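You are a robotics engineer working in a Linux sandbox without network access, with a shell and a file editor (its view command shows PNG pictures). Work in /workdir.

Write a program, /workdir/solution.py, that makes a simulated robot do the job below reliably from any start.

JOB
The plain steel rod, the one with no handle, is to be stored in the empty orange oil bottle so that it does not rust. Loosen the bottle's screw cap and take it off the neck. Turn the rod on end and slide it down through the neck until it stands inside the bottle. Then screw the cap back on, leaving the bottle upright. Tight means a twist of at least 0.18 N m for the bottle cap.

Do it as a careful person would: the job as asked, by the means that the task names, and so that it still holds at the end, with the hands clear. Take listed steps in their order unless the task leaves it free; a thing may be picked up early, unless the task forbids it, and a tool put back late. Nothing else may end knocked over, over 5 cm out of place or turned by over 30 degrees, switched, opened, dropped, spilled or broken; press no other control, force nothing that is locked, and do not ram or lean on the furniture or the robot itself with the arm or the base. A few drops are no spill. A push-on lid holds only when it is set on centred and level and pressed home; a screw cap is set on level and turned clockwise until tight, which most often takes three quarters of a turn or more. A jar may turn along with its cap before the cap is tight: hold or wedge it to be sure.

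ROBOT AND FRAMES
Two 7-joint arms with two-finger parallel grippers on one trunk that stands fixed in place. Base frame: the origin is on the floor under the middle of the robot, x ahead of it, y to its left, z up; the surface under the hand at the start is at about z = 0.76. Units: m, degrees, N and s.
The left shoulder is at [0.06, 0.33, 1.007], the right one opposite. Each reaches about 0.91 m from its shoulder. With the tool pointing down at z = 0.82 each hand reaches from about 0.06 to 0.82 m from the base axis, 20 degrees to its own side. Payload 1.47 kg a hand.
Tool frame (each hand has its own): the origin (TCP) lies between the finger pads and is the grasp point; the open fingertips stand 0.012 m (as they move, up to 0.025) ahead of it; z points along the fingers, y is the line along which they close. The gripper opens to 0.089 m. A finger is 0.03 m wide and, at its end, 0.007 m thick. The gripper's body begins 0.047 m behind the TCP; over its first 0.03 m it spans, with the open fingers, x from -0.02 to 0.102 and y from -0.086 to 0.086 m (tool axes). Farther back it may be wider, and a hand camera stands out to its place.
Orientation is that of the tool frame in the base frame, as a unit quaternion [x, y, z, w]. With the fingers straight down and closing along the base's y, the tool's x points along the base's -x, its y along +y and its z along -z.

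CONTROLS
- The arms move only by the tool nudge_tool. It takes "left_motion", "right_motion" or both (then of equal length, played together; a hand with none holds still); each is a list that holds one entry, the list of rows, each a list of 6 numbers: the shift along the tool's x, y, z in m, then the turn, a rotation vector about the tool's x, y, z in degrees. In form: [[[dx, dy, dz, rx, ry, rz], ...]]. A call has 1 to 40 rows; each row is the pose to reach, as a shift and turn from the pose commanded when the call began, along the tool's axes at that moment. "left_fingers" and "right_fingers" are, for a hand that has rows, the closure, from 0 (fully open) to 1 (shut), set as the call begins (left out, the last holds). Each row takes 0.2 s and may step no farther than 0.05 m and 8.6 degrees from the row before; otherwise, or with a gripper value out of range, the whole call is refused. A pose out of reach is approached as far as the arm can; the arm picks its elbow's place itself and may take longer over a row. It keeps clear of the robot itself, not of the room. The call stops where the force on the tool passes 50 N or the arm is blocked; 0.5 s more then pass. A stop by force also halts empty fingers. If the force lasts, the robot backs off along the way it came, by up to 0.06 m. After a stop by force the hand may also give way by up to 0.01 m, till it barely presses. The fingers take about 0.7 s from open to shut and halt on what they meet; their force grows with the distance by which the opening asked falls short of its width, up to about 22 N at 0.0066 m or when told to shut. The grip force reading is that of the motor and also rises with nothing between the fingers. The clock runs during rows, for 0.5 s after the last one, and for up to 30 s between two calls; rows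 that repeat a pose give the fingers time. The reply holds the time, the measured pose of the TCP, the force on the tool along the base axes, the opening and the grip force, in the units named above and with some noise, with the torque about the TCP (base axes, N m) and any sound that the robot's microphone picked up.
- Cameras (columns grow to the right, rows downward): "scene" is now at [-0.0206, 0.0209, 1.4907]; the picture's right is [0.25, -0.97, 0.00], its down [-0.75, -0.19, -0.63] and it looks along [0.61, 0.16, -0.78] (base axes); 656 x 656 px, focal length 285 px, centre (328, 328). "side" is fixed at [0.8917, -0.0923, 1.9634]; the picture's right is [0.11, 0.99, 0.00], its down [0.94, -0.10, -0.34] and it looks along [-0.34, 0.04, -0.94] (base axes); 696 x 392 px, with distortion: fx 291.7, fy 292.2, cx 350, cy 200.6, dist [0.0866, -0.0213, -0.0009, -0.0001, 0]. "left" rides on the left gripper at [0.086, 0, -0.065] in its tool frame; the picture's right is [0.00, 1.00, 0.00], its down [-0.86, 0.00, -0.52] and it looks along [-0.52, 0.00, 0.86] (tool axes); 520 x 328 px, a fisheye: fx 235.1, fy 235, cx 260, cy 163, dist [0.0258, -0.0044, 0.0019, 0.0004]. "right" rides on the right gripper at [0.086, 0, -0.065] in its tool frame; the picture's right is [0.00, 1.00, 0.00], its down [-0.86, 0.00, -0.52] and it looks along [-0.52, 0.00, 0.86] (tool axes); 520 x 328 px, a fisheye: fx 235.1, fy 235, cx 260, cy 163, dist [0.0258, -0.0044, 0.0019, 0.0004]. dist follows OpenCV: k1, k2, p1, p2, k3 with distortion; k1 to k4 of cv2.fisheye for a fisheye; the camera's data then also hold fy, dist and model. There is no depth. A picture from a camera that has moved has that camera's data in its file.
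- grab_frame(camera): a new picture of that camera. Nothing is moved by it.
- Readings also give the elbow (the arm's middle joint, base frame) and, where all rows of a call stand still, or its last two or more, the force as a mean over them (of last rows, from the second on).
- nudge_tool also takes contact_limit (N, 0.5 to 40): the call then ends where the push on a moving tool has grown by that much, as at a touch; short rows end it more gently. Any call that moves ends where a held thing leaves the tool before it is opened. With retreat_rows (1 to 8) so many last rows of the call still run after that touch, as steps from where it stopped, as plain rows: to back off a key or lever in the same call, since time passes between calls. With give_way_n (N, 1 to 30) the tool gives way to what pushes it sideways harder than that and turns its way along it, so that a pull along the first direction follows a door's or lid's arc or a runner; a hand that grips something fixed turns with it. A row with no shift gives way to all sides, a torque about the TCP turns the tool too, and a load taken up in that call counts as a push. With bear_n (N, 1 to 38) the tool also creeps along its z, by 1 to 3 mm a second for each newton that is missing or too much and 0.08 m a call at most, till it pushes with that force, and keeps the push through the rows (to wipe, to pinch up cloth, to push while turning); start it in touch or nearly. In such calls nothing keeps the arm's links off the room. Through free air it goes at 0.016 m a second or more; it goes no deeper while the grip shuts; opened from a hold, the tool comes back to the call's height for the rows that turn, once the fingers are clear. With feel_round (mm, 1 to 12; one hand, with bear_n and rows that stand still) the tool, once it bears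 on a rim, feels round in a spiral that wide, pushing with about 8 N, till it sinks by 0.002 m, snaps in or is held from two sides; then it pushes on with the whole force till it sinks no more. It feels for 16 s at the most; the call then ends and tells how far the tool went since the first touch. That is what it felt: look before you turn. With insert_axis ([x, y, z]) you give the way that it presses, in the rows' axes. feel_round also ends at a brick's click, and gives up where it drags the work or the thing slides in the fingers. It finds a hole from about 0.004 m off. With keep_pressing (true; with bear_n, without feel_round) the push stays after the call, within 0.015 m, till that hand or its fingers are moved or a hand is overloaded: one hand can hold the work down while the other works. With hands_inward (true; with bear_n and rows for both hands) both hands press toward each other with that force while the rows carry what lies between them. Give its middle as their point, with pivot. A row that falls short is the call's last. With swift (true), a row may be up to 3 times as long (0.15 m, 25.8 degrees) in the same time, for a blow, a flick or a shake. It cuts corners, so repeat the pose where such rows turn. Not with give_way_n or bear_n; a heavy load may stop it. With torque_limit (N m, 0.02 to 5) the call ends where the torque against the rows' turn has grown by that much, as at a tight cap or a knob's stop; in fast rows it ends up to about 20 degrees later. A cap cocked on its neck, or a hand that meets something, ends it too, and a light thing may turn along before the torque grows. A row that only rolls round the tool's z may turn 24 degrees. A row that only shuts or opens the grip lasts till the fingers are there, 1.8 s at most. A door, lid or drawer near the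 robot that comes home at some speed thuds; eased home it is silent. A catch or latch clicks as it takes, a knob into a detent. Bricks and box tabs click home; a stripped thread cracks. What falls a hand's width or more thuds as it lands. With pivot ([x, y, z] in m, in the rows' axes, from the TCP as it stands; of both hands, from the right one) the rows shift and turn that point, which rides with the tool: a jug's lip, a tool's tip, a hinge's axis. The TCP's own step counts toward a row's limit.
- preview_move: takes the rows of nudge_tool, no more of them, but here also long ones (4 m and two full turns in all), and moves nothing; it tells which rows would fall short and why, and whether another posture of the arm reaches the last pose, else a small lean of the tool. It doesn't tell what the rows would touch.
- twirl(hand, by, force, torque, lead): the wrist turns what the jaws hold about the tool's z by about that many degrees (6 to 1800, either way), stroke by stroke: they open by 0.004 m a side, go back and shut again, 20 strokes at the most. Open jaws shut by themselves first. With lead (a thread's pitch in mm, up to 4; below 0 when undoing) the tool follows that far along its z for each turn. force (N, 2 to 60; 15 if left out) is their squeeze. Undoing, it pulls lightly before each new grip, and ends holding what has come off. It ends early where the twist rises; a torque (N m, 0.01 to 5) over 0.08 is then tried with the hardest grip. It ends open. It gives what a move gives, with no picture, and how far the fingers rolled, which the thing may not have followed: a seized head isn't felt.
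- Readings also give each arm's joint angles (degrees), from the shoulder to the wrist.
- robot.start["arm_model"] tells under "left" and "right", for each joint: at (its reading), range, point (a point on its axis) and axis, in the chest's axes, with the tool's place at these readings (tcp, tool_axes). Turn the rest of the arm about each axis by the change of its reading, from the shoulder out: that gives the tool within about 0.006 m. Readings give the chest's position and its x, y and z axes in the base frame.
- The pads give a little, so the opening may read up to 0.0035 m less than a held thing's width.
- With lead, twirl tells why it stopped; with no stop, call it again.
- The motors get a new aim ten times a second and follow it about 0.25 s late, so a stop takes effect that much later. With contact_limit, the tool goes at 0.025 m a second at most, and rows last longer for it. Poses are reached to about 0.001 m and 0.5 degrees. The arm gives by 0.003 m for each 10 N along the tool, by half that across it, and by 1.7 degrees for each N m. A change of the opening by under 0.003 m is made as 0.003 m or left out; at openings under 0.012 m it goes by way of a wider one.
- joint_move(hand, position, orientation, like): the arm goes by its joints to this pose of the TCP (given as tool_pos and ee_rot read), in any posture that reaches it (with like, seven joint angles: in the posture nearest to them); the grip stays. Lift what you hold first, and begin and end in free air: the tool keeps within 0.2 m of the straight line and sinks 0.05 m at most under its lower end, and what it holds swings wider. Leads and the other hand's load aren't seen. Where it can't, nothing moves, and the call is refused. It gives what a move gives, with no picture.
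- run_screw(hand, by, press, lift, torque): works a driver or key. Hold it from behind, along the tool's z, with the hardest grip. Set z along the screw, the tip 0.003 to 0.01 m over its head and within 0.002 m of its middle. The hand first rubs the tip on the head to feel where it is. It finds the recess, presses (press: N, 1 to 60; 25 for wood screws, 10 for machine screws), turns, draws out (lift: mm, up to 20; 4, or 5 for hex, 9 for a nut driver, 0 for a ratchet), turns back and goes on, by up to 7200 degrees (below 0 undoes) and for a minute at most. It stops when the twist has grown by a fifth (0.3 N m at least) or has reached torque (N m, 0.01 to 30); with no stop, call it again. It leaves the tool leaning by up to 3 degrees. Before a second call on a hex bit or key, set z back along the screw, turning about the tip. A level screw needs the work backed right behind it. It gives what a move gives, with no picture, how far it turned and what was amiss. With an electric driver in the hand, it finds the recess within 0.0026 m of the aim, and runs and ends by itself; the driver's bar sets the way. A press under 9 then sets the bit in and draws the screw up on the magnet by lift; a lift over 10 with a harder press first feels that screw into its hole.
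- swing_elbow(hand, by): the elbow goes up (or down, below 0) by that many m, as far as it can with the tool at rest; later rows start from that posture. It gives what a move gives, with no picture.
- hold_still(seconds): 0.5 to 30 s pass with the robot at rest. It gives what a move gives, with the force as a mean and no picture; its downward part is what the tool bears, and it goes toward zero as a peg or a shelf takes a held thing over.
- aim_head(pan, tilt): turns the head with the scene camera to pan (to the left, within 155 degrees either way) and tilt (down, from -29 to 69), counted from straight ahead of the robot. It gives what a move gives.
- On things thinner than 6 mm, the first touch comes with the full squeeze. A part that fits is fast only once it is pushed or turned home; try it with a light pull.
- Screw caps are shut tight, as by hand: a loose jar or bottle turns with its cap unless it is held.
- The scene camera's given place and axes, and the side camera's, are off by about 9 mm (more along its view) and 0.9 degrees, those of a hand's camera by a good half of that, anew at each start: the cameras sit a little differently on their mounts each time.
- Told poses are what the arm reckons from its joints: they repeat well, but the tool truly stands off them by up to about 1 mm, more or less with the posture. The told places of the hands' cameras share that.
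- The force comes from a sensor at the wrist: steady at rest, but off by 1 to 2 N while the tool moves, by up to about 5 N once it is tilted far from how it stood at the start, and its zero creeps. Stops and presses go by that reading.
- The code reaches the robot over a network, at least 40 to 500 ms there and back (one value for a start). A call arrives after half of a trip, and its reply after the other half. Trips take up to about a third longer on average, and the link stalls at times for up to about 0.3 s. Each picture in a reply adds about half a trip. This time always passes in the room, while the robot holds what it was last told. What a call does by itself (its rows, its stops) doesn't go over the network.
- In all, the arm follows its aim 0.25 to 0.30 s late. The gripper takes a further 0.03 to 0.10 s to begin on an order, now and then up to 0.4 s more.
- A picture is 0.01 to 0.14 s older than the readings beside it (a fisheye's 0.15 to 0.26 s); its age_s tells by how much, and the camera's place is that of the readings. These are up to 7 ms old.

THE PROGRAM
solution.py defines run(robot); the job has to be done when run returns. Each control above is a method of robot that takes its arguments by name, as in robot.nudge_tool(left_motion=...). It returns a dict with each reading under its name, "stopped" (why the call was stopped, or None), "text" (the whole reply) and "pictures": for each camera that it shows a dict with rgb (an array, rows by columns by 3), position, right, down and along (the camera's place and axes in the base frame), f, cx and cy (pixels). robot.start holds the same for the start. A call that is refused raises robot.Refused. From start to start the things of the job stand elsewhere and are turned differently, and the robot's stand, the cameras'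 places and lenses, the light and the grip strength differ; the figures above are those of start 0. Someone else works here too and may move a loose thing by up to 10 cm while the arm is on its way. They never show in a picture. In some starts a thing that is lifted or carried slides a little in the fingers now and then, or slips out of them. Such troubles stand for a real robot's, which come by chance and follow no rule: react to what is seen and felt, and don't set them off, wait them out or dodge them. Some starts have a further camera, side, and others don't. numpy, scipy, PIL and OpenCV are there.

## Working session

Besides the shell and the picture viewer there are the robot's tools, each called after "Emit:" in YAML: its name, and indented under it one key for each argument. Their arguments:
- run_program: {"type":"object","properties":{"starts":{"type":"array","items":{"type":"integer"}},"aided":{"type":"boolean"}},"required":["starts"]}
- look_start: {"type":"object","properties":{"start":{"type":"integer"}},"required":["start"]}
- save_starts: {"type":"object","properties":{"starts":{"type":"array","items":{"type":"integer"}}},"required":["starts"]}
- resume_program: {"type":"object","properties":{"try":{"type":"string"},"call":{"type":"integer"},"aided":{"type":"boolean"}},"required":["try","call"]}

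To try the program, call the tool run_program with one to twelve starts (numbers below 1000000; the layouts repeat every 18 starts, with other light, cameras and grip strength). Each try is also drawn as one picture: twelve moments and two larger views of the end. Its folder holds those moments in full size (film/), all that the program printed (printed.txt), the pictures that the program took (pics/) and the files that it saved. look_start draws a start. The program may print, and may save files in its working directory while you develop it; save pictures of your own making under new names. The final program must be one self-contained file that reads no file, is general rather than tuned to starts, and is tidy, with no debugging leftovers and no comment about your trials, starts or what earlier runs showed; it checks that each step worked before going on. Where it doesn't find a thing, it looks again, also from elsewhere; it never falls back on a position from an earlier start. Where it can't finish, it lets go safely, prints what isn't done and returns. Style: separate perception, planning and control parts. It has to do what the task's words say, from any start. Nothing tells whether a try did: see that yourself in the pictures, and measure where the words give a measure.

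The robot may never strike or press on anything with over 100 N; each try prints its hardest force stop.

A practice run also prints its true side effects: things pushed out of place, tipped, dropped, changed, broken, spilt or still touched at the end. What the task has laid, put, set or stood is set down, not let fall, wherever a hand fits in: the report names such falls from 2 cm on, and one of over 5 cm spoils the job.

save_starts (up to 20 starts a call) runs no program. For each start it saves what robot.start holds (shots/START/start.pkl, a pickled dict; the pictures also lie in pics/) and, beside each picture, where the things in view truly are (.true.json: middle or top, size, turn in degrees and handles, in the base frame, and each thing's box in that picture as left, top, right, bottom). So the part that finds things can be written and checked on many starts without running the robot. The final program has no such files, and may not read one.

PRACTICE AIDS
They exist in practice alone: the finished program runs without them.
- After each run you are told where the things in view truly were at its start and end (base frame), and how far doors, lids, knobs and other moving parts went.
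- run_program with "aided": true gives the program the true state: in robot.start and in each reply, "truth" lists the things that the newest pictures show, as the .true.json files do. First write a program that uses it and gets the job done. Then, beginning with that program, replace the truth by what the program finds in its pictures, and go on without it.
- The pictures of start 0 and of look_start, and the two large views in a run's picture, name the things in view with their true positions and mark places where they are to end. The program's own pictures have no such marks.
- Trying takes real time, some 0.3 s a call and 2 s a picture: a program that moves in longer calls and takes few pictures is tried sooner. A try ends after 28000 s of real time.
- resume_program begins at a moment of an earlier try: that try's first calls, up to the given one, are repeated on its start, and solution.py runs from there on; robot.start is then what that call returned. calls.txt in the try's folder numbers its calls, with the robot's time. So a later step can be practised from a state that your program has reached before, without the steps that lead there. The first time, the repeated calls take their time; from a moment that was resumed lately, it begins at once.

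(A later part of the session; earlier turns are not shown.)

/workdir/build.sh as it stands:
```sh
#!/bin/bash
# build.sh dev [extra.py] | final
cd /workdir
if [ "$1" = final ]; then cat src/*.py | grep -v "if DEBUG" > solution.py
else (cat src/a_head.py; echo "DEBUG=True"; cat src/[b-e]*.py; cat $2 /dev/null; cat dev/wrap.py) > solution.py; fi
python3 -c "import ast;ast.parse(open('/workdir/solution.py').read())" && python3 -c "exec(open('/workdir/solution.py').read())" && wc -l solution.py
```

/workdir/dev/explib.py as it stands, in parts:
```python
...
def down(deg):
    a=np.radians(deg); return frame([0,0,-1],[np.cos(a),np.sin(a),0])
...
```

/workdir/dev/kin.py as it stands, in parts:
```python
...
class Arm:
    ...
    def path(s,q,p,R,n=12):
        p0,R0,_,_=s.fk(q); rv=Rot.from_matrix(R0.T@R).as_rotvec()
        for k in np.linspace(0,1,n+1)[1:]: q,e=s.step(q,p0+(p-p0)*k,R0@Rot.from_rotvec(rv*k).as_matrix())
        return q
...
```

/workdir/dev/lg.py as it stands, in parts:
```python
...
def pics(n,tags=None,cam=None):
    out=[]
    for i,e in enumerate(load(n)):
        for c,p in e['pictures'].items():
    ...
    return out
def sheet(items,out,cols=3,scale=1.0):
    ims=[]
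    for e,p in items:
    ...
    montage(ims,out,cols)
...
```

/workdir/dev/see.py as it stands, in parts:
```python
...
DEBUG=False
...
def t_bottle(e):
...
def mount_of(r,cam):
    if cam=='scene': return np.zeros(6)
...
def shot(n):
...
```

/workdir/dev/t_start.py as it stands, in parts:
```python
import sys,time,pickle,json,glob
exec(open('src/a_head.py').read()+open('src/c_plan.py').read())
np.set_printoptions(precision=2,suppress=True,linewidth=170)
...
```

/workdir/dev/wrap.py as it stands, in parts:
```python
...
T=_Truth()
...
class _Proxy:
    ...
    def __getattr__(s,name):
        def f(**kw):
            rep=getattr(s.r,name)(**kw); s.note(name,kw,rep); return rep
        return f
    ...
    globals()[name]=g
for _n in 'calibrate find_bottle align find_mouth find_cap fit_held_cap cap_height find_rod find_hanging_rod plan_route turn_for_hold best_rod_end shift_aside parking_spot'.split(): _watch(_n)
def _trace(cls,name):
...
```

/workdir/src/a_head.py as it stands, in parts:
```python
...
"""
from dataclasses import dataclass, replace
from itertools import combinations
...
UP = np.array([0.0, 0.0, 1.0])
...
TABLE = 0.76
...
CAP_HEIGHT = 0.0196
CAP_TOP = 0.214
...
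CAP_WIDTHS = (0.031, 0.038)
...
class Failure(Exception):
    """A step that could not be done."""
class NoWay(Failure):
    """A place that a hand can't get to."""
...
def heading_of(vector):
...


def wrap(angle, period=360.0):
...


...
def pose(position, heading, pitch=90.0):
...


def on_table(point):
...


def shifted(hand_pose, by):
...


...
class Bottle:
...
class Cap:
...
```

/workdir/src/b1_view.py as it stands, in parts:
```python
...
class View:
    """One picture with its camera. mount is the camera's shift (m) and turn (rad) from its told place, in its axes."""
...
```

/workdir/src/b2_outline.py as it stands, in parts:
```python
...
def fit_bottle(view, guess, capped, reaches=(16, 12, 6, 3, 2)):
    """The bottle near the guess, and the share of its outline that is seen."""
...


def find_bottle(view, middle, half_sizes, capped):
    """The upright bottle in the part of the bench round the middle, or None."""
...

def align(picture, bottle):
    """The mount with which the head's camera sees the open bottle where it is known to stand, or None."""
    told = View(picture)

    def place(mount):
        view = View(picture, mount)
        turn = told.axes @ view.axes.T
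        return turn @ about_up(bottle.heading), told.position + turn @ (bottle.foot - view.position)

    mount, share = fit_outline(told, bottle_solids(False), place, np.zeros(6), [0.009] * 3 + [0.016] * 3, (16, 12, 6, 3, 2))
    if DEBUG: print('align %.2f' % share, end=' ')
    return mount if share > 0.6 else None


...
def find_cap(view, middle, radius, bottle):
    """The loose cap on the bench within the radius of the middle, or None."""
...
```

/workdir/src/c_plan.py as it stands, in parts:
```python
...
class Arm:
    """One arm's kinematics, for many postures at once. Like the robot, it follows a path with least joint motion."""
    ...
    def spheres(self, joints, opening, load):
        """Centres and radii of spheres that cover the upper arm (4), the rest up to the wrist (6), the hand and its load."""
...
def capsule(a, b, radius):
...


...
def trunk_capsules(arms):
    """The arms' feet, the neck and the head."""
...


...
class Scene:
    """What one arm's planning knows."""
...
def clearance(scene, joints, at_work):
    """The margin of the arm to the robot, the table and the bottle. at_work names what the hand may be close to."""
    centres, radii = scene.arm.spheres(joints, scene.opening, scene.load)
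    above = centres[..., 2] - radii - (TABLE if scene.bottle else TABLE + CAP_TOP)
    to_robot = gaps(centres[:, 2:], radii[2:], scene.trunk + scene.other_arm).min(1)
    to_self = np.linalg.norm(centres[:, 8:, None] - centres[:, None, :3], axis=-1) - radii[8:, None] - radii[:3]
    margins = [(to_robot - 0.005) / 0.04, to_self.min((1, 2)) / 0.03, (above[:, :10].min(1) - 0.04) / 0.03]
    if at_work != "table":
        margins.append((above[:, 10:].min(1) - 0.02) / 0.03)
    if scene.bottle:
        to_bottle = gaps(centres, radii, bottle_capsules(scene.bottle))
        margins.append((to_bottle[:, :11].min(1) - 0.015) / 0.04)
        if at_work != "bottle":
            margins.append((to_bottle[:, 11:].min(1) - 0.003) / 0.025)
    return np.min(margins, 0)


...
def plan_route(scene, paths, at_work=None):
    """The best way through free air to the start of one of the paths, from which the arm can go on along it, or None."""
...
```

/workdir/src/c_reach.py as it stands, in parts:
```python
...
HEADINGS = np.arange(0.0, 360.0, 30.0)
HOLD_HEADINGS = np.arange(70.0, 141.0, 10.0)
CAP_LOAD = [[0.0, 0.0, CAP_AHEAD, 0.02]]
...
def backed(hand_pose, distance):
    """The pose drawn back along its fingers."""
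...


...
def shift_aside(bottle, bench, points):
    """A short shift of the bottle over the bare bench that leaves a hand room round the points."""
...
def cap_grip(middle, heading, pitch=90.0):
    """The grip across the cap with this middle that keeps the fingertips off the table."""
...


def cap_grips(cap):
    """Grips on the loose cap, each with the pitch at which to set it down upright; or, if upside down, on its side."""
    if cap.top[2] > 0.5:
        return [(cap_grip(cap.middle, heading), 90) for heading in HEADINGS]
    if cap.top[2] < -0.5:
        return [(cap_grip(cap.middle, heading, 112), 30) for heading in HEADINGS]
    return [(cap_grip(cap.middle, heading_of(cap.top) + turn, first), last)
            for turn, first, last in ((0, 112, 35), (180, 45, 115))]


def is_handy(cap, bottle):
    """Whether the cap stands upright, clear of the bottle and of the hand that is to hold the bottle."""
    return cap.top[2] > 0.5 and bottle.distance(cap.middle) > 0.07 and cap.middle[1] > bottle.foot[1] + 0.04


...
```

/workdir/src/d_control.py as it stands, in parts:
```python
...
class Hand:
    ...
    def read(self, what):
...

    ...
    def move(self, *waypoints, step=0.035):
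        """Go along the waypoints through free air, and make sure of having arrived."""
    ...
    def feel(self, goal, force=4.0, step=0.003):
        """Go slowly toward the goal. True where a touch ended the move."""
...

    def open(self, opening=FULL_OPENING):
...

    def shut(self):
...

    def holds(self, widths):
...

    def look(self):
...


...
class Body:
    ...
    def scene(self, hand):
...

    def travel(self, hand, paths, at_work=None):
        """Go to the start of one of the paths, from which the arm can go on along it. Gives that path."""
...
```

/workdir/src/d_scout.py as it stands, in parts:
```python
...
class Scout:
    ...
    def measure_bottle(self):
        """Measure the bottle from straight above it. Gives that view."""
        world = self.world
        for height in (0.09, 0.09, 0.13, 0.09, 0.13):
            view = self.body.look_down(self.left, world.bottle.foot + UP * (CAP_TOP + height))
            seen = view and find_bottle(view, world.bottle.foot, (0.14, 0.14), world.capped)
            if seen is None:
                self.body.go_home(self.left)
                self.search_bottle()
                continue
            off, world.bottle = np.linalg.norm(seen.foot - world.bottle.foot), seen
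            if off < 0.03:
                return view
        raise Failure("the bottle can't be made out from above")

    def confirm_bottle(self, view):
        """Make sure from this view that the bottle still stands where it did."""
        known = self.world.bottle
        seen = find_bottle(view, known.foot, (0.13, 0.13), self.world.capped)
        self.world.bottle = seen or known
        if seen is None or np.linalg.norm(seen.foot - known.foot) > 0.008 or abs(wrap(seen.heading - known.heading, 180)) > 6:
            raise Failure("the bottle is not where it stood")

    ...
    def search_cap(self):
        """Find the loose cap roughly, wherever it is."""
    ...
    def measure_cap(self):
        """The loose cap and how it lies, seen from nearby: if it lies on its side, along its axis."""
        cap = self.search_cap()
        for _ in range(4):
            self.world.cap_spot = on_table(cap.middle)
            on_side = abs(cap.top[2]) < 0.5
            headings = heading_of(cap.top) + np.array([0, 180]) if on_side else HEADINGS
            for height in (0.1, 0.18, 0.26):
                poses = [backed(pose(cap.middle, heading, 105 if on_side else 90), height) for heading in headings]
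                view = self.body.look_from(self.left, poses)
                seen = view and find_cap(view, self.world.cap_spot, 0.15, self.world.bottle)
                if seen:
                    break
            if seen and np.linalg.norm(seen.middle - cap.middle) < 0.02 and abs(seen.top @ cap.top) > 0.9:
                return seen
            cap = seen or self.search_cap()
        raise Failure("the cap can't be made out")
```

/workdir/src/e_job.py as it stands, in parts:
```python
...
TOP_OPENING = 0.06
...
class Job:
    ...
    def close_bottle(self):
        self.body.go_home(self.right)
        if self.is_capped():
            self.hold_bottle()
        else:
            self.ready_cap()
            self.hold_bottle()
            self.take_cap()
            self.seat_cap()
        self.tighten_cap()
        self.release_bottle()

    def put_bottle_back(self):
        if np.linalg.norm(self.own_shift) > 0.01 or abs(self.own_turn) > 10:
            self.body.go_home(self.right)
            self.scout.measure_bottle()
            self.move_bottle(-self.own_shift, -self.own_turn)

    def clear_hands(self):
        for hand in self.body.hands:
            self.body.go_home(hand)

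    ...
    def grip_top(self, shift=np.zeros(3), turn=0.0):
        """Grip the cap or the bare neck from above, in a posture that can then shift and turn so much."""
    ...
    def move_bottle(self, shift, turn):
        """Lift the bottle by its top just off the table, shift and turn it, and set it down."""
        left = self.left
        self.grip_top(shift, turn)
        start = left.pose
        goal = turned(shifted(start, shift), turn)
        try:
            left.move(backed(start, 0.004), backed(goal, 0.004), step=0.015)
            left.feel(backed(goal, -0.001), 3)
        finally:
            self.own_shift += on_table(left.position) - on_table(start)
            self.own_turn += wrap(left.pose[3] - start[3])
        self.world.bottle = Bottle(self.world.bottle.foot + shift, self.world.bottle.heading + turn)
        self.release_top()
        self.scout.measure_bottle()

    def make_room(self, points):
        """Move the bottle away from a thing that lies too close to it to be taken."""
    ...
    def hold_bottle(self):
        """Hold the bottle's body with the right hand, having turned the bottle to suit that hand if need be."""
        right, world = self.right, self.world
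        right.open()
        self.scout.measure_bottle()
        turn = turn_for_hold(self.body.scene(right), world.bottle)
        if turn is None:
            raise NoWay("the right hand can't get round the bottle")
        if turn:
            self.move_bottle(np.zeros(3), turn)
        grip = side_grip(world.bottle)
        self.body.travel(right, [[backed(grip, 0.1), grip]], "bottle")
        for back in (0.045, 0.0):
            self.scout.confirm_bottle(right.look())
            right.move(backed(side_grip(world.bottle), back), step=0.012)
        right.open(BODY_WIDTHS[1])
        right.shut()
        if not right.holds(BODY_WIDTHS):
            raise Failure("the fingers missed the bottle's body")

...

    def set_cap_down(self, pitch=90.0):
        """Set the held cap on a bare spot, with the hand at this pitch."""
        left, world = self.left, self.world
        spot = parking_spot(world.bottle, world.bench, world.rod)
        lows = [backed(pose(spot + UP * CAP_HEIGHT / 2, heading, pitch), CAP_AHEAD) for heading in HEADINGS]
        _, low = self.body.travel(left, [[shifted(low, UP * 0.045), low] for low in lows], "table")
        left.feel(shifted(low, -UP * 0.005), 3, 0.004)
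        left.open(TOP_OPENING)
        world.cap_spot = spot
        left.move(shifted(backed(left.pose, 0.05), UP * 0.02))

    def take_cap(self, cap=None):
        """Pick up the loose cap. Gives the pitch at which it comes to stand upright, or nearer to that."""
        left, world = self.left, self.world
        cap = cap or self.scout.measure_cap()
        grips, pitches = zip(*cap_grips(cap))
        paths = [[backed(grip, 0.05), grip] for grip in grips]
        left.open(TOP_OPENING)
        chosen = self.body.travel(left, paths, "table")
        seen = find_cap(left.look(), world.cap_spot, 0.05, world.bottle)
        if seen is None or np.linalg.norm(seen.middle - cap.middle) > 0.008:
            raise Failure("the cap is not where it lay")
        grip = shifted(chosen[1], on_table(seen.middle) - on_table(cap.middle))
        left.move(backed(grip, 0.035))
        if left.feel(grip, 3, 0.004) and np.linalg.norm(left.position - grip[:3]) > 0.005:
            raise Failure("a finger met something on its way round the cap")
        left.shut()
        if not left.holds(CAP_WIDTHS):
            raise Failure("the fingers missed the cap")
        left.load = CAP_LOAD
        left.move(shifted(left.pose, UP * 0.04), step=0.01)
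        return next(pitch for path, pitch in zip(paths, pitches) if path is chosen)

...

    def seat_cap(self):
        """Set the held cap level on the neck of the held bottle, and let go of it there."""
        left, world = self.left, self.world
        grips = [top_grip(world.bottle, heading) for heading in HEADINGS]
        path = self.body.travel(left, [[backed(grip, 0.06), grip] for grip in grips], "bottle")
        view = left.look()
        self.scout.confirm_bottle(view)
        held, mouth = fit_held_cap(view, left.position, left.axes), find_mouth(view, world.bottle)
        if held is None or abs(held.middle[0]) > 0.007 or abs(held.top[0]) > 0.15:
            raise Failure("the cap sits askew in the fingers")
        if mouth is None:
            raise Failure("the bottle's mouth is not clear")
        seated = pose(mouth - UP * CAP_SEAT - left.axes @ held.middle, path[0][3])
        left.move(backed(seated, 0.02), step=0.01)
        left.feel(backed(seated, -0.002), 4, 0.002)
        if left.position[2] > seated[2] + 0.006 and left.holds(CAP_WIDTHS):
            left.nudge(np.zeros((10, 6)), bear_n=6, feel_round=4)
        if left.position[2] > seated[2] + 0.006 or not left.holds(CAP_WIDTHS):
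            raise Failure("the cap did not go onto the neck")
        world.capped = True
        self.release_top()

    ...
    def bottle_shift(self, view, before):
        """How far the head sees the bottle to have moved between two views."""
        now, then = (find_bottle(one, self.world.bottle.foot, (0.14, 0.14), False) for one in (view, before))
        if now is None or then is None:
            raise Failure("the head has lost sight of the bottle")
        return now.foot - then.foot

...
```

Emit:
run_program:
  starts: [3]
  aided: true

```text
start 3: the program ran to its end; ended at 21 s after 12 calls; force stops 0; side effects: none; picture: runs/013_start3/film.png
truly, at the start (base frame, m): oil bottle middle [0.441, 0.128, 0.865], turned 34.0 degrees; steel rod middle [0.318, -0.095, 0.765], turned 90.0 degrees; tool stand middle [0.956, -0.199, 0.786], turned 90.0 degrees; bottle cap middle [0.441, 0.128, 0.964], turned 34.0 degrees; green battery middle [0.58, -0.049, 0.775], turned 95.0 degrees; yellow screwdriver middle [0.65, 0.026, 0.767], turned 102.0 degrees
truly, at the end (base frame, m): oil bottle middle [0.441, 0.128, 0.865], turned 34.0 degrees; steel rod middle [0.318, -0.095, 0.765], turned 90.0 degrees; tool stand middle [0.956, -0.199, 0.786], turned 90.0 degrees; bottle cap middle [0.441, 0.128, 0.964], turned 34.0 degrees
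While trying to find the things: the left hand has no free way.
While letting go: the left hand has no free way.
While trying to find the things: the left hand has no free way.
While letting go: the left hand has no free way.
Not done: find the things; take the cap off; put the rod in; screw the cap back on; put the bottle back as it stood; clear the hands
```

```bash
cd /workdir && wc -l src/* && python3 - <<'E'
p='src/c_plan.py'; s=open(p).read()
s=s.replace("(TABLE if scene.bottle else TABLE + CAP_TOP)","TABLE").replace("margins.append((above[:, 10:].min(1) - 0.02) / 0.03)","margins.append((above[:, 10:].min(1) - (0.02 if scene.bottle else 0.02 + CAP_TOP)) / 0.03)")
open(p,'w').write(s)
E
./build.sh dev
```

```text
  138 src/a_head.py
  129 src/b1_view.py
  219 src/b2_outline.py
  105 src/b4_rod.py
   31 src/b5_bench.py
  200 src/c_plan.py
  112 src/c_reach.py
  167 src/d_control.py
  136 src/d_scout.py
  376 src/e_job.py
 1613 total
1704 solution.py
```

Emit:
run_program:
  starts: [3]
  aided: true

```text
start 3: the program ran to its end; ended at 2087 s after 1294 calls; force stops 0; side effects: bottle orange/cap tipped; picture: runs/014_start3/film.png
truly, at the start (base frame, m): oil bottle middle [0.441, 0.128, 0.865], turned 34.0 degrees; steel rod middle [0.318, -0.095, 0.765], turned 90.0 degrees; tool stand middle [0.956, -0.199, 0.786], turned 90.0 degrees; bottle cap middle [0.441, 0.128, 0.964], turned 34.0 degrees; green battery middle [0.58, -0.049, 0.775], turned 95.0 degrees; yellow screwdriver middle [0.65, 0.026, 0.767], turned 102.0 degrees
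truly, at the end (base frame, m): oil bottle middle [0.445, 0.128, 0.865], turned 90.0 degrees; steel rod middle [0.444, 0.128, 0.85], turned 100.0 degrees; tool stand middle [0.956, -0.199, 0.786], turned 90.0 degrees; bottle cap middle [0.413, 0.319, 0.778], turned -180.0 degrees; insulating tape middle [0.555, 0.42, 0.769], turned 90.0 degrees; spirit pad tin middle [0.562, 0.335, 0.769], turned 90.0 degrees; tape roll middle [0.66, 0.285, 0.783], turned 90.0 degrees; red meter lead middle [0.67, -0.335, 0.773]; black meter lead middle [0.649, -0.266, 0.773]
truly, parts that move: carton flap turns from 0 (shut) to 150 (open) degrees: -0 at the start, -0 to -0 on the way, -0 at the end
While trying to take the cap off: the bottle is not where it stood.
While trying to put the rod in: the rod is not where it lay.
While trying to screw the cap back on: the bottle is not where it stood.
While trying to screw the cap back on: the left hand did not get where it was sent (stopped in row 19 (left hand): the held thing left the tool; the commanded pose is now the measured one).
While trying to screw the cap back on: the cap can't be stood upright.
While trying to screw the cap back on: the cap can't be stood upright.
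While trying to screw the cap back on: the cap can't be stood upright.
While trying to screw the cap back on: the cap can't be stood upright.
While trying to screw the cap back on: the cap can't be stood upright.
While trying to screw the cap back on: the cap can't be stood upright.
Not done: screw the cap back on; put the bottle back as it stood; clear the hands
```

```bash
cd /workdir; head -175 runs/014_start3/log.txt | cut -c1-210
```

```text
[13]      #6 find_bottle: at [0.436 0.117] h32 err [ -5.  -11.2] -1.7 | share 1.00 
[42]      #23 calibrate: [-0.0001  0.0024  0.0113 -0.0065 -0.0011 -0.0037] | [158, 258, 354, 308, 90, 155, 157, 279, 251, 382] 0.9147157190635451 0.00031890377549719006 
[76]      #42 calibrate: [-0.0041  0.0016  0.0008 -0.0009  0.0048 -0.    ] | [174, 176, 234, 241, 118, 176, 166, 233, 206, 330] 0.9425511197663097 0.00031027983998254294 
[85]      #45 find_rod: at [[0.318, -0.183], [0.317, -0.01]] err along -1.3 across 0.5 turn 0.5 | score 0.93 ends 1.93 widths 10.3 12.6 
[94]      #49 find_bottle: at [0.441 0.128] h35 err [ 0.4 -0.1] 0.8 | share 0.97 
[94] #49 open_bottle
[94] #49 is_capped
[96]      #52 find_bottle: at [0.442 0.128] h35 err [0.5 0.1] 0.9 | share 0.95 
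[96]      #52 find_mouth: NONE | rim 0.54 dr -0.33 
[96] #52 hold_bottle
[100]      #56 find_bottle: at [0.442 0.128] h35 err [0.5 0.1] 0.9 | share 0.95 
[100]      #56 turn_for_hold: 55.106306847859344 | 
[100] #56 move_bottle
[100] #56 grip_top
[107]      #61 find_bottle: at [0.441 0.128] h35 err [0.1 0. ] 1.2 | share 0.95 
[112]      feel left False short by [ 0.1 -0.4 -0.2] [ 0.  -0.3  0.2]
[113]      shut left 0.0349 27.6
[121]      feel left False short by [ 0.  -0.2  1.3] [0.2 0.4 1.7]
[121] #66 release_top
[128]      #72 find_bottle: at [0.441 0.129] h90 err [0.7 0.3] 0.3 | share 0.98 
[137]      #75 find_bottle: at [0.441 0.13 ] h89 err [0.7 1.4] -0.7 | share 0.87 
[141]      #78 find_bottle: NONE | share 0.44 
[141] FAIL in confirm_bottle the bottle is not where it stood | cap {'centre': [0.44, 0.129, 0.964], 'yaw': 90.0, 'tilt': 0, 'foot_top_z': [0.954, 0.974], 'seen': 141.0} rod {'centre': [0.318, -0.095, 0.765], '
[141] #78 let_go
[151] #84 clear_hands
[164] #89 open_bottle
[164] #89 is_capped
[170]      #93 find_bottle: at [0.441 0.129] h90 err [0.8 0.4] -0.5 | share 0.96 
[170]      #93 find_mouth: NONE | rim 0.40 dr -0.14 
[170] #93 hold_bottle
[174]      #97 find_bottle: at [0.441 0.129] h90 err [0.6 0.2] -0.4 | share 0.98 
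[174]      #97 turn_for_hold: 0.0 | 
[183]      #100 find_bottle: at [0.441 0.131] h89 err [1.  1.8] -0.8 | share 0.80 
[187]      #103 find_bottle: at [0.441 0.13 ] h90 err [0.8 0.8] -0.3 | share 0.79 
[193]      shut right 0.0736 27.7
[194]      #108 cap_height: 0.21412133318934368 | on neck 0.83 
[194] #108 take_cap_off
[194] #108 grip_top
[199]      #112 find_bottle: at [0.442 0.13 ] h90 err [0.7 0.2] 0.0 | share 0.73 
[204]      feel left False short by [-0.3  0.1  0.3] [0.  0.  0.2]
[206]      shut left 0.0349 27.9
[229]       twirl ['fingers rolled: -420.0', 'strokes: 3', 'stopped: it has come off its thread and is still held'] it has come off its thread and is still held [  0.4415   0.1302   0.9904 119.5861  90.0577] [-
[230]      shut left 0.0349 27.7
[233]      feel left False short by [ 0.1  0.1 -0.3] [ 0.2  0.1 -0.1]
[234] #119 set_cap_down
[234]      #119 parking_spot: [0.41   0.3202 0.76  ] | 
[246]      feel left True short by [0.1 0.2 4.3] [0.5 0.3 0.1]
[249] #123 release_bottle
[253] #125 is_capped
[258]      #129 find_bottle: at [0.441 0.13 ] h90 err [ 1.1 -0.4] -0.1 | share 0.98 
[258]      #129 find_mouth: err [ 0.9 -0. ] | rim 1.00 dr 0.16 hollow 0.32 
[258] #129 store_rod
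[261]      #132 find_bottle: at [0.441 0.13 ] h90 err [ 1.3 -0.1] -0.1 | share 0.97 
[278]      #139 align: [-0.0003  0.0018  0.0098  0.0098 -0.0132  0.0016] | align 1.00 
[278] #139 take_rod
[280] #140 reach_over_rod
[286]      #144 find_rod: at [[0.31, -0.182], [0.312, -0.009]] err along -0.7 across 7.4 turn -0.8 | score 0.89 ends 1.70 widths 10.0 11.0 
[286]      #144 best_rod_end: 0 | 
[304]      #148 find_rod: at [[0.314, -0.009], [0.317, -0.182]] err along -0.1 across 2.1 turn -179.0 | score 0.97 ends 1.68 widths 12.7 11.7 
[308]      #151 find_rod: NONE | score 0.37 
[308] FAIL in take_rod the rod is not where it lay | cap {'centre': [0.41, 0.32, 0.77], 'yaw': 112.0, 'tilt': 0, 'foot_top_z': [0.76, 0.78], 'seen': 308.0} rod {'centre': [0.277, -0.163, 0.765], 'yaw': 89.0, 't
[308] #151 let_go
[318] #157 clear_hands
[328] #160 store_rod
[334]      #164 find_bottle: at [0.441 0.13 ] h90 err [0.7 0.2] -0.1 | share 0.96 
[340]      #168 align: [ 0.0006  0.0031  0.0093  0.0111 -0.0154 -0.0003] | align 1.00 
[340] #168 take_rod
[342] #169 reach_over_rod
[348]      #173 find_rod: at [[0.274, -0.251], [0.279, -0.078]] err along -1.6 across 0.4 turn -0.8 | score 0.73 ends 1.80 widths 12.2 13.2 
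[348]      #173 best_rod_end: 1 | 
[356]      #176 find_rod: at [[0.278, -0.078], [0.273, -0.25]] err along -1.1 across 1.4 turn 179.2 | score 0.98 ends 1.80 widths 11.7 11.6 
[361]      #179 find_rod: at [[0.278, -0.079], [0.273, -0.251]] err along -2.1 across 1.4 turn 179.5 | score 0.95 ends 1.66 widths 12.7 10.9 
[366]      feel right True short by [ 0.6 -0.5  3. ] [0.2 0.  0.2]
[369]      shut right 0.0077 27.7
[372] #184 aim_rod
[383] #188 bottle_shift
[383]      #188 find_bottle: at [0.44 0.13] h-89 err [ 0.4 -0.2] 1.1 | share 0.88 
[383]      #188 find_bottle: at [0.441 0.13 ] h-89 err [ 0.6 -0.3] 1.0 | share 1.00 
[383]      #188 find_hanging_rod: (([0.4414, 0.1343, 1.1788]), ([-0.0023, -0.0084, -1.    ])) | hang 0.70 
[385] #190 bottle_shift
[385]      #190 find_bottle: at [0.44 0.13] h-89 err [ 0.4 -0.2] 1.1 | share 0.88 
[385]      #190 find_bottle: at [0.441 0.13 ] h-89 err [ 0.6 -0.3] 1.0 | share 1.00 
[385]      #190 find_hanging_rod: (([0.4409, 0.1319, 1.1788]), ([-0.0011, -0.0042, -1.    ])) | hang 0.71 
[385] #190 lower_rod
[394]      feel right False short by [0.1 0.5 0.3] [ 0.3 -0.6  0. ]
[394] #193 bottle_shift
[394]      #193 find_bottle: at [0.441 0.13 ] h-90 err [0.6 0.3] -0.3 | share 0.89 
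[394]      #193 find_bottle: at [0.441 0.13 ] h89 err [0.7 0.2] -0.8 | share 0.89 
[404]      feel right False short by [-0.1  0.1  0.3] [ 0.4 -0.5 -0.1]
[407] #197 close_bottle
[414] #200 is_capped
[419]      #203 find_bottle: at [0.441 0.13 ] h90 err [0.6 0. ] -0.1 | share 0.96 
[419]      #203 find_mouth: err [0.8 0.1] | rim 0.94 dr 0.16 hollow 0.43 
[419] #203 ready_cap
[424]      #207 find_cap: at [0.41 0.32 0.77] top [0. 0. 1.] err [ 0.   0.4 -0.3] tilt 0 | fits [1.05 0.38 0.42 0.55 0.42 0.42 0.42] hollow 1.06 
[429]      #211 find_cap: at [0.41  0.321 0.769] top [0. 0. 1.] err [ 0.1  0.6 -0.7] tilt 0 | fits [1.05 0.28 0.45 0.5  0.42 0.3  0.23] hollow 1.01 
[429] #211 hold_bottle
[438]      #216 find_bottle: at [0.441 0.13 ] h90 err [1.  0.5] 0.4 | share 0.95 
[438]      #216 turn_for_hold: 0.0 | 
[448]      #220 find_bottle: at [0.441 0.131] h90 err [0.7 1. ] -0.4 | share 1.00 
[452]      #223 find_bottle: at [0.431 0.127] h107 err [-9.2 -2.8] 16.5 | share 0.50 
[452] FAIL in confirm_bottle the bottle is not where it stood | cap {'centre': [0.41, 0.32, 0.77], 'yaw': 112.0, 'tilt': 0, 'foot_top_z': [0.76, 0.78], 'seen': 451.6} rod {'centre': [0.44, 0.13, 0.851], 'yaw': 
[452] #223 let_go
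[462] #229 clear_hands
[473] #233 close_bottle
[474] #234 is_capped
[480]      #238 find_bottle: at [0.441 0.13 ] h90 err [ 0.8 -0. ] -0.2 | share 0.96 
[480]      #238 find_mouth: err [1.1 0.1] | rim 0.92 dr 0.24 hollow 0.35 
[480] #238 ready_cap
[485]      #242 find_cap: at [0.41  0.321 0.77 ] top [0. 0. 1.] err [-0.3  0.6 -0.3] tilt 0 | fits [1.05 0.41 0.42 0.52 0.48 0.42 0.39] hollow 1.05 
[489]      #245 find_cap: at [0.41  0.321 0.769] top [0. 0. 1.] err [ 0.1  0.8 -0.8] tilt 0 | fits [1.05 0.25 0.44 0.44 0.45 0.25 0.23] hollow 1.00 
[489] #245 hold_bottle
[497]      #250 find_bottle: at [0.441 0.13 ] h90 err [0.7 0.4] 0.3 | share 0.95 
[497]      #250 turn_for_hold: 0.0 | 
[507]      #254 find_bottle: at [0.441 0.131] h89 err [0.9 0.9] -0.5 | share 0.99 
[511]      #257 find_bottle: at [0.44  0.127] h88 err [ 0.4 -3.4] -2.3 | share 0.51 
[517]      shut right 0.0736 27.5
[517] #260 take_cap
[521]      #263 find_cap: at [0.41  0.321 0.77 ] top [0. 0. 1.] err [ 0.1  0.7 -0.3] tilt 0 | fits [1.05 0.42 0.48 0.42 0.42 0.39 0.38] hollow 1.04 
[525]      #266 find_cap: at [0.41  0.321 0.769] top [0. 0. 1.] err [ 0.5  0.6 -0.9] tilt 0 | fits [1.05 0.41 0.45 0.47 0.27 0.19 0.25] hollow 1.00 
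[529]      #270 find_cap: at [0.41  0.321 0.769] top [0. 0. 1.] err [ 0.4  0.8 -0.8] tilt 0 | fits [1.01 0.35 0.49 0.48 0.22 0.25 0.22] hollow 1.00 
[534]      feel left False short by [ 0.3 -0.2 -0.1] [ 0.   0.4 -0.4]
[536]      shut left 0.0346 27.9
[538] #274 seat_cap
[543]    reply nudge_tool ['heard: thud', 'stopped in row 19 (left hand): the held thing left the tool; the commanded pose is now the measured ']
[543] FAIL in seat_cap the left hand did not get where it was sent (stopped in row 19 (left hand): the held thing left the tool; the commanded pose is now the measured one) | cap {'centre': [0.332, 0.296, 0.781
[543] #275 let_go
[553] #281 clear_hands
[564] #285 close_bottle
[565] #286 is_capped
[570]      #289 find_bottle: at [0.44  0.131] h90 err [ 0.2 -0.4] -0.3 | share 0.96 
[570]      #289 find_mouth: err [ 0.3 -0.4] | rim 0.98 dr 0.22 hollow 0.43 
[570] #289 ready_cap
[574]      #292 find_cap: at [0.349 0.301 0.77 ] top [-0. -0. -1.] err [-0.   0.9 -0.2] tilt 180 | fits [1.05 0.42 0.45 0.42 0.55 0.59 0.47] hollow 0.68 
[578]      #295 find_cap: at [0.35  0.301 0.77 ] top [-0. -0. -1.] err [ 0.8  0.7 -0.2] tilt 180 | fits [1.05 0.28 0.47 0.44 0.42 0.2  0.21] hollow 0.57 
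[578] #295 take_cap
[583]      #299 find_cap: at [0.35  0.301 0.77 ] top [-0. -0. -1.] err [ 1.5  1.1 -0.1] tilt 180 | fits [1.04 0.45 0.52 0.53 0.51 0.47 0.39] hollow 0.41 
[588]      feel left False short by [-0.1 -0.6 -0.1] [ 0.1 -0.4 -0.4]
[590]      shut left 0.0346 27.8
[592] #303 set_cap_down
[592]      #303 parking_spot: [0.41   0.3206 0.76  ] | 
[604]      feel left True short by [-0.7 -0.1 14.8] [-0.4  0.6  0. ]
[611]      #310 find_cap: at [0.413 0.32  0.778] top [-0.03 -1.   -0.  ] err [ 0.3  0.8 -0.5] tilt 90 | fits [0.58 0.38 0.33 1.   1.   1.   0.3 ] hollow 0.99 
[624]      #315 find_cap: at [0.413 0.319 0.777] top [ 0.03 -1.   -0.  ] err [ 0.5 -0.  -1.3] tilt 90 | fits [0.75 0.22 0.35 0.89 0.94 0.91 0.35] hollow 0.46 
[624] #315 take_cap
[625]      #316 plan_route: NONE | 
[625] FAIL in take_cap the left hand has no free way | cap {'centre': [0.413, 0.319, 0.778], 'yaw': -180.0, 'tilt': 90, 'foot_top_z': [0.759, 0.796], 'seen': 625.0} rod {'centre': [0.439, 0.13, 0.85], 'yaw': 11
[625] #316 make_room
[632]      #320 find_bottle: at [0.44  0.131] h90 err [ 0.4 -0.3] -0.3 | share 0.94 
[632]      #320 shift_aside: [0. 0. 0.] | 
[632] #320 move_bottle
[632] #320 grip_top
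[637]      #324 find_bottle: at [0.44  0.131] h89 err [ 0.3 -0.3] -0.6 | share 0.90 
[641]      feel left False short by [-0.   0.   0.2] [-0.4  0.3 -0.4]
[643]      shut left 0.0262 27.9
[646]      feel left True short by [0.4 0.1 1.1] [ 0.   0.5 -0.1]
[646] #329 release_top
[651]      #334 find_bottle: at [0.44 0.13] h90 err [0.4 0.2] -0.4 | share 0.95 
[655]      #337 find_cap: at [0.414 0.319 0.777] top [ 0.01 -1.   -0.  ] err [ 0.6  0.3 -0.5] tilt 90 | fits [0.52 0.27 0.94 1.   1.   1.   0.88] hollow 0.67 
[660]      #341 find_cap: at [0.414 0.319 0.777] top [-0.01 -1.   -0.  ] err [ 0.7 -0.1 -1.4] tilt 90 | fits [0.74 0.22 0.34 0.91 0.98 0.91 0.34] hollow 0.48 
[660] #341 take_cap
[661]      #342 plan_route: NONE | 
[661] FAIL in take_cap the left hand has no free way | cap {'centre': [0.413, 0.319, 0.778], 'yaw': -180.0, 'tilt': 90, 'foot_top_z': [0.759, 0.796], 'seen': 661.4} rod {'centre': [0.44, 0.13, 0.85], 'yaw': 98.
[661] #342 make_room
[667]      #345 find_bottle: at [0.44 0.13] h90 err [0.4 0.4] -0.4 | share 0.94 
[667]      #345 shift_aside: [0. 0. 0.] | 
[667] #345 move_bottle
[667] #345 grip_top
[672]      #349 find_bottle: at [0.44 0.13] h89 err [0.5 0.3] -0.5 | share 0.90 
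[677]      feel left False short by [ 0.2 -0.   0.9] [ 0.   0.7 -0.5]
[678]      shut left 0.0262 27.7
[681]      feel left False short by [-0.1 -0.   1. ] [-0.8  0.6  1.5]
[681] #354 release_top
[687]      #360 find_bottle: at [0.44  0.131] h90 err [0.3 0.7] -0.4 | share 0.94 
[692]      #363 find_cap: at [0.413 0.319 0.778] top [-0.03 -1.   -0.  ] err [ 0.4  0.4 -0.5] tilt 90 | fits [0.55 0.39 1.   1.   1.   1.   0.67] hollow 0.66 
```

```bash
cd /workdir && cat > dev/pp.py <<'E'
import sys; sys.path.insert(0,'/workdir/dev')
from lg import *
its=[]
for a in sys.argv[3:]:
    r,idx=a.split(':'); its+=pics(r,idx.split(','))
sheet(its,'/workdir/v/a.png',int(sys.argv[1]),float(sys.argv[2]))
E
python3 dev/pp.py 3 1.0 14:78,103,223,257,299,310,315,337,341
```

```text
(no output)
```

View /workdir/v/a.png

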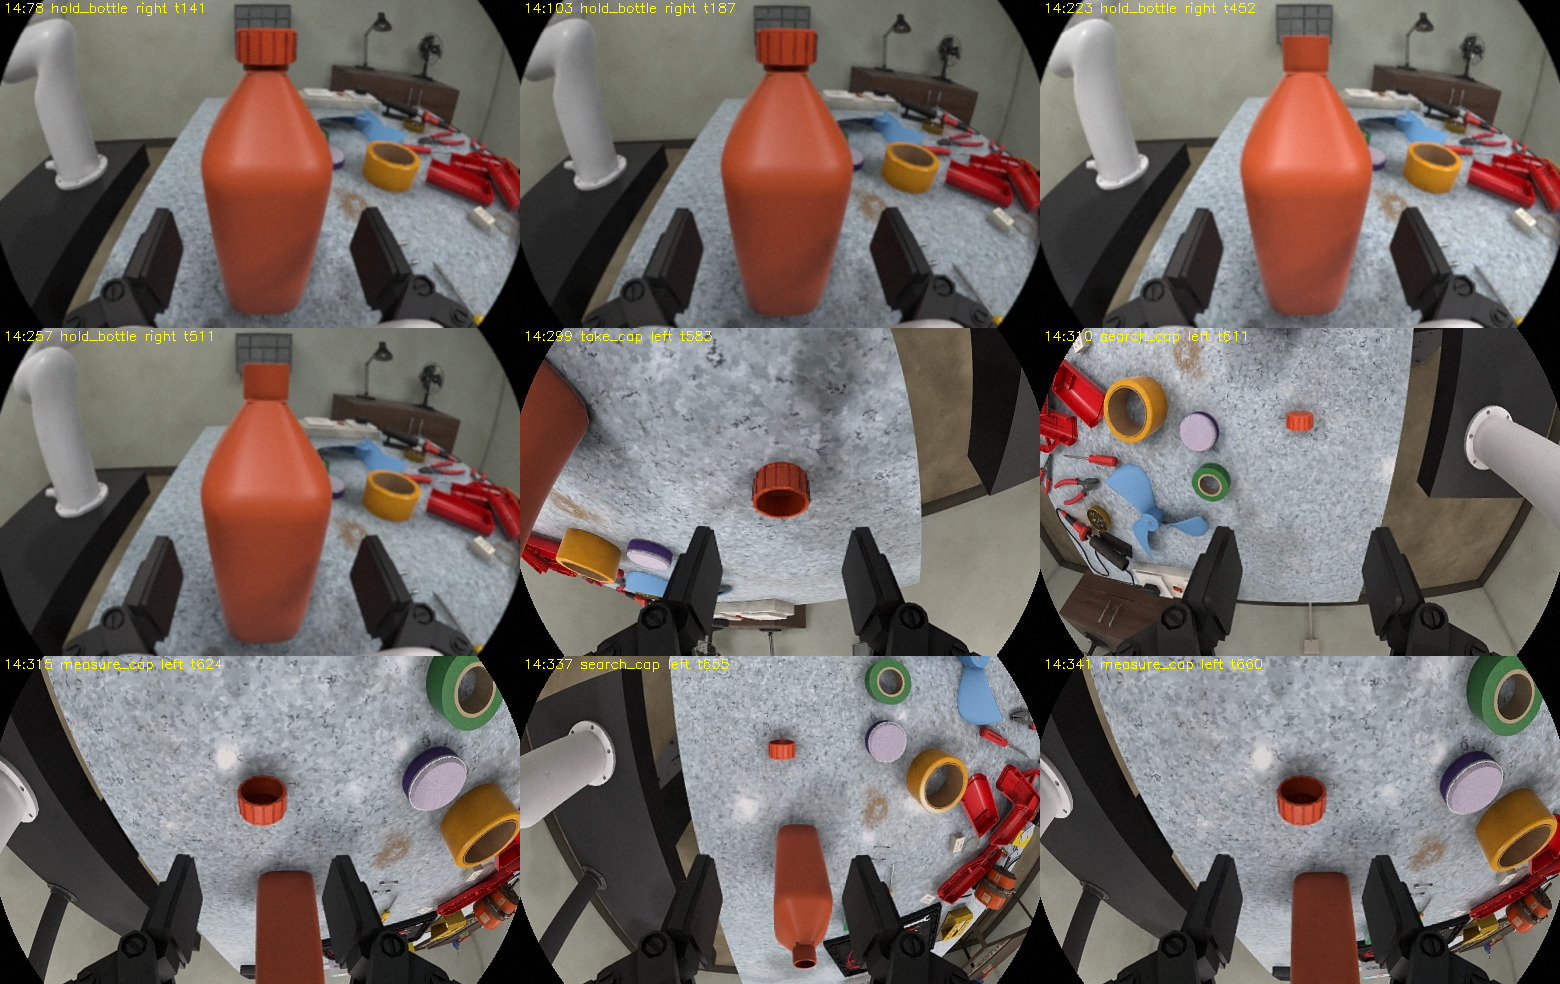

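```bash
cd /workdir && cat > /tmp/t_cap.py <<'E'
import sys,time; sys.path.insert(0,'/workdir/dev')
import see
from see import *
for f in sorted(glob.glob('/workdir/src/c*.py')): exec(compile(open(f).read(),f,'exec'))
st=shot(0); arms={h:Arm(st,h) for h in('left','right')}
q=np.radians([60.2,-52.1,-45.3,120.4,-34.5,99.5,-78.])
c,r=arms['right'].spheres(q[None],.089,[]); other=[capsule(a,a,b) for a,b in zip(c[0],r)]
print('t      ',' '.join('%4d'%h for h in HEADINGS))
for bp,sp in (((.44,.13),(.41,.32)),((.39,-.15),(.38,.05)),((.33,.25),(.38,.45))):
    b=Bottle(on_table(bp),95.); sc=Scene(arms['left'],q,pose([.38,.42,1.09],260),.06,[],trunk_capsules(arms.values()),other,b)
    print(bp,sp)
    for turn,pitch in ((0,112),(0,92),(180,45),(180,62),(180,90),(0,32),(180,115)):
        out=[]
        for t in HEADINGS:
            g=cap_grip(on_table(sp)+UP*.0175,t+turn,pitch); r=plan_route(sc,[[backed(g,.05),g]],'table'); out.append('%4.1f'%r.margin if r else '   .')
        print('%3d %3d'%(turn,pitch),' '.join(out))
E
python3 /tmp/t_cap.py
```

```text
t          0   30   60   90  120  150  180  210  240  270  300  330
(0.44, 0.13) (0.41, 0.32)
  0 112  1.2  1.2  1.2  1.1  0.8  0.4  0.7  1.0  0.8    .    .  1.1
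  0  92  1.0  1.1  1.4  1.4  1.4  1.0  1.4  1.4  1.4  0.2  0.5  0.9
180  45  0.8  0.8  0.8  0.8  0.8  0.1    .  0.4  0.2    .    .  0.5
180  62  1.1  1.1  1.1  1.1  1.1  0.4  0.2  0.6  0.5    .    .  0.9
180  90  1.4  1.4  1.4  0.3  0.6  0.9  1.1  1.1  1.4  1.4  1.4  1.0
  0  32    .  0.3    .    .    .  0.3  0.5  0.5  0.5  0.5  0.5    .
180 115  0.6  0.9  0.7    .    .  1.0  1.2  1.2  1.2  1.1  0.7  0.3
(0.39, -0.15) (0.38, 0.05)
  0 112  1.2  1.2  1.2  1.2  1.2  1.2  1.2  1.2  0.7    .  0.3  1.2
  0  92  1.4  1.4  1.4  1.4  1.1  1.4  1.4  1.3  1.2  0.4  1.1  1.4
180  45  0.8  0.8  0.8  0.8  0.4  0.3  0.8  0.8    .    .    .  0.6
180  62  1.1  1.1  1.1  1.1  0.4  0.1  1.0  1.1  0.4    .  0.3  0.6
180  90  1.4  1.2  1.0  0.6  1.2  1.4  1.4  1.4  1.4  1.4  1.0  1.4
  0  32  0.5  0.5    .    .    .    .  0.2  0.5  0.5  0.5  0.1    .
180 115  1.0  1.2  0.6    .  0.3  1.2  1.2  1.2  1.2  1.2  1.2  1.1
(0.33, 0.25) (0.38, 0.45)
  0 112  1.2  1.1  1.2  1.2  0.9  0.6  0.8  0.7    .    .  1.0  1.1
  0  92  1.1  0.9  1.0  1.1  1.3  1.4  1.4  1.4  0.9  1.0  1.4  1.3
180  45  0.8  0.8  0.8  0.8  0.8  0.8  0.1  0.0    .    .  0.7  0.8
180  62  1.1  1.1  1.1  1.1  1.1  1.0  0.4  0.2  0.1  0.2  1.1  1.1
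180  90  1.4  1.4  1.0  1.1  1.4  1.4  1.0  0.9  0.9  1.2  1.4  1.4
  0  32    .    .    .    .  0.5  0.5  0.5  0.5  0.5  0.5  0.5  0.5
180 115  0.6  0.5    .    .  1.1  1.0  1.2  1.1  1.2  1.2  0.9  0.7
```

```bash
cd /workdir && python3 - <<'E'
p='src/b2_outline.py'; s=open(p).read()
s=s.replace('''def align(picture''','''def refind_bottle(view, known, capped):
    """The bottle where it was known to stand, or else within a hand's length of that; or None."""
    bottle, share = fit_bottle(view, known, capped, (6, 3, 2))
    if DEBUG: print('again %.2f' % share, end=' ')
    return bottle if share > 0.7 else find_bottle(view, known.foot, (0.14, 0.14), capped)


def align(picture''')
open(p,'w').write(s)

p='src/c_reach.py'; s=open(p).read()
a=s.index('def cap_grips'); b=s.index('def is_handy')
s=s[:a]+'''def cap_moves(cap):
    """Ways to bring the loose cap nearer to standing upright, best first: grips, then pitch and headings to set it down.

    A quarter turn of the hand's pitch takes a cap from upside down onto its side, and from its side upright. Left on
    its side, it is to point past the bottle, for the hand leans that way to take it again.
    """
    def grips(headings, pitch):
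        return [cap_grip(cap.middle, heading, pitch) for heading in headings]

    if cap.top[2] > 0.5:
        return [(grips(HEADINGS, 90), 90, HEADINGS)]
    if cap.top[2] < -0.5:
        return [(grips(HEADINGS, 112), 30, PAST_HEADINGS), (grips(HEADINGS, 90), 90, HEADINGS)]
    heading = heading_of(cap.top)
    return [(grips([heading], 112), 35, HEADINGS), (grips([heading, heading + 180], 90), 90, PAST_HEADINGS)]


'''+s[b:]
s=s.replace("HOLD_HEADINGS =","PAST_HEADINGS = np.array([0.0, 30.0, 180.0, 210.0])\nHOLD_HEADINGS =",1)
open(p,'w').write(s)

p='src/d_scout.py'; s=open(p).read()
s=s.replace("seen = view and find_bottle(view, world.bottle.foot, (0.14, 0.14), world.capped)","seen = view and refind_bottle(view, world.bottle, world.capped)")
s=s.replace("seen = find_bottle(view, known.foot, (0.13, 0.13), self.world.capped)","seen = refind_bottle(view, known, self.world.capped)")
s=s.replace('''        cap = self.search_cap()
        for _ in range(4):''','''        cap = Cap(self.world.cap_spot + UP * CAP_HEIGHT / 2, UP)
        for _ in range(5):''')
s=s.replace("for height in (0.1, 0.18, 0.26):","for height in (0.1, 0.24):")
open(p,'w').write(s)

p='src/e_job.py'; s=open(p).read()
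s=s.replace('''            self.ready_cap()
            self.hold_bottle()
            self.take_cap()
''','''            cap = self.ready_cap()
            self.hold_bottle()
            self.take_cap(cap, cap_moves(cap)[0][0])
''')
s=s.replace('''        right.open()
        self.scout.measure_bottle()
        turn =''','''        right.open()
        turn =''')
s=s.replace('''        self.scout.measure_bottle()
        self.move_bottle(shift_aside(self.world.bottle, self.world.bench, points), 0.0)
''','''        self.scout.measure_bottle()
        shift = shift_aside(self.world.bottle, self.world.bench, points)
        if np.linalg.norm(shift) < 0.01:
            raise NoWay("it lies where the hand can't get at it")
        self.move_bottle(shift, 0.0)
''')
s=s.replace('''    def set_cap_down(self, pitch=90.0):
        """Set the held cap on a bare spot, with the hand at this pitch."""''','''    def set_cap_down(self, pitch=90.0, headings=HEADINGS):
        """Set the held cap on a bare spot, with the hand at this pitch and one of these headings."""''')
s=s.replace("CAP_AHEAD) for heading in HEADINGS]","CAP_AHEAD) for heading in headings]")
a=s.index('    def take_cap(self'); b=s.index('    def seat_cap')
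s=s[:a]+'''    def take_cap(self, cap, grips):
        """Pick up the loose cap with one of these grips."""
        left, world = self.left, self.world
        left.open(TOP_OPENING)
        _, grip = self.body.travel(left, [[backed(grip, 0.05), grip] for grip in grips], "table")
        seen = find_cap(left.look(), world.cap_spot, 0.05, world.bottle)
        if seen is None or np.linalg.norm(seen.middle - cap.middle) > 0.008:
            raise Failure("the cap is not where it lay")
        grip = shifted(grip, on_table(seen.middle) - on_table(cap.middle))
        left.move(backed(grip, 0.035))
        if left.feel(grip, 3, 0.004) and np.linalg.norm(left.position - grip[:3]) > 0.005:
            raise Failure("a finger met something on its way round the cap")
        left.shut()
        if not left.holds(CAP_WIDTHS):
            raise Failure("the fingers missed the cap")
        left.load = CAP_LOAD
        left.move(shifted(left.pose, UP * 0.04), step=0.01)

    def ready_cap(self):
        """Get the cap to stand upright on the bench, where it can be taken while the bottle is held. Gives it."""
        for _ in range(6):
            cap = self.scout.measure_cap()
            if is_handy(cap, self.world.bottle):
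                return cap
            for grips, pitch, headings in cap_moves(cap):
                with suppress(NoWay):
                    self.take_cap(cap, grips)
                if self.left.load:
                    self.set_cap_down(pitch, headings)
                    break
            else:
                self.make_room(cap.middle[None])
        raise Failure("the cap can't be stood upright")

'''+s[b:]
s=s.replace("now, then = (find_bottle(one, self.world.bottle.foot, (0.14, 0.14), False) for one in (view, before))","now, then = (refind_bottle(one, self.world.bottle, False) for one in (view, before))")
s=s.replace('''        left = self.left
        self.scout.measure_bottle()
        self.grip_top(turn=-330)''','''        left = self.left
        self.grip_top(turn=-330)''')
open(p,'w').write(s)
p='src/a_head.py'; s=open(p).read()
s=s.replace("from dataclasses","from contextlib import suppress\nfrom dataclasses")
open(p,'w').write(s)
p='dev/wrap.py'; s=open(p).read()
s=s.replace("calibrate find_bottle align","calibrate find_bottle refind_bottle align")
s=s.replace("            rep=getattr(s.r,name)(**kw);","            if len(T.log)>650: raise RuntimeError('dev call limit')\n            rep=getattr(s.r,name)(**kw);")
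open(p,'w').write(s)
E
cat > /tmp/t.py <<'E'
import sys; sys.path.insert(0,'/workdir/dev')
import see
from see import *
see.DEBUG=True
m=mount_of('14','right')
for e,p in pics('14',['hold_bottle'],['right']):
    b=t_bottle(e); f=refind_bottle(View(p,m),Bottle(b.foot+[.002,-.002,0],b.heading+1.5),e['i']<150); print(e['i'],f and ((f.foot-b.foot)*1000,f.heading-b.heading))
E
python3 /tmp/t.py; ./build.sh dev; sed -n 312,318p runs/014_start3/calls.txt | cut -c1-100
```

```text
[174, 176, 234, 241, 118, 176, 166, 233, 206, 330] 0.9425511197663097 0.00031027983998254294
again 0.87 75 (array([0.6921, 1.4552, 0.    ]), np.float64(-0.6579890610182275))
again 0.80 78 (array([0.9657, 0.8183, 0.    ]), np.float64(-0.4249158865624736))
again 0.80 100 (array([1.0142, 1.7692, 0.    ]), np.float64(-0.8146553432687824))
again 0.79 103 (array([0.7845, 0.8468, 0.    ]), np.float64(-0.2837609507630958))
again 0.99 220 (array([0.735 , 1.0446, 0.    ]), np.float64(-0.4289951623524644))
again 0.90 223 (array([0.6719, 0.7498, 0.    ]), np.float64(-0.04964126022224491))
again 0.99 254 (array([0.9205, 0.8916, 0.    ]), np.float64(-0.5166641948394926))
again 0.97 257 (array([0.7488, 0.5227, 0.    ]), np.float64(-0.05631146120775554))
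1720 solution.py
312 621.5 s nudge_tool
313 622.6 s nudge_tool
314 623.7 s hold_still
315 623.8 s grab_frame
316 625.0 s nudge_tool
317 629.8 s nudge_tool
318 630.9 s nudge_tool
```

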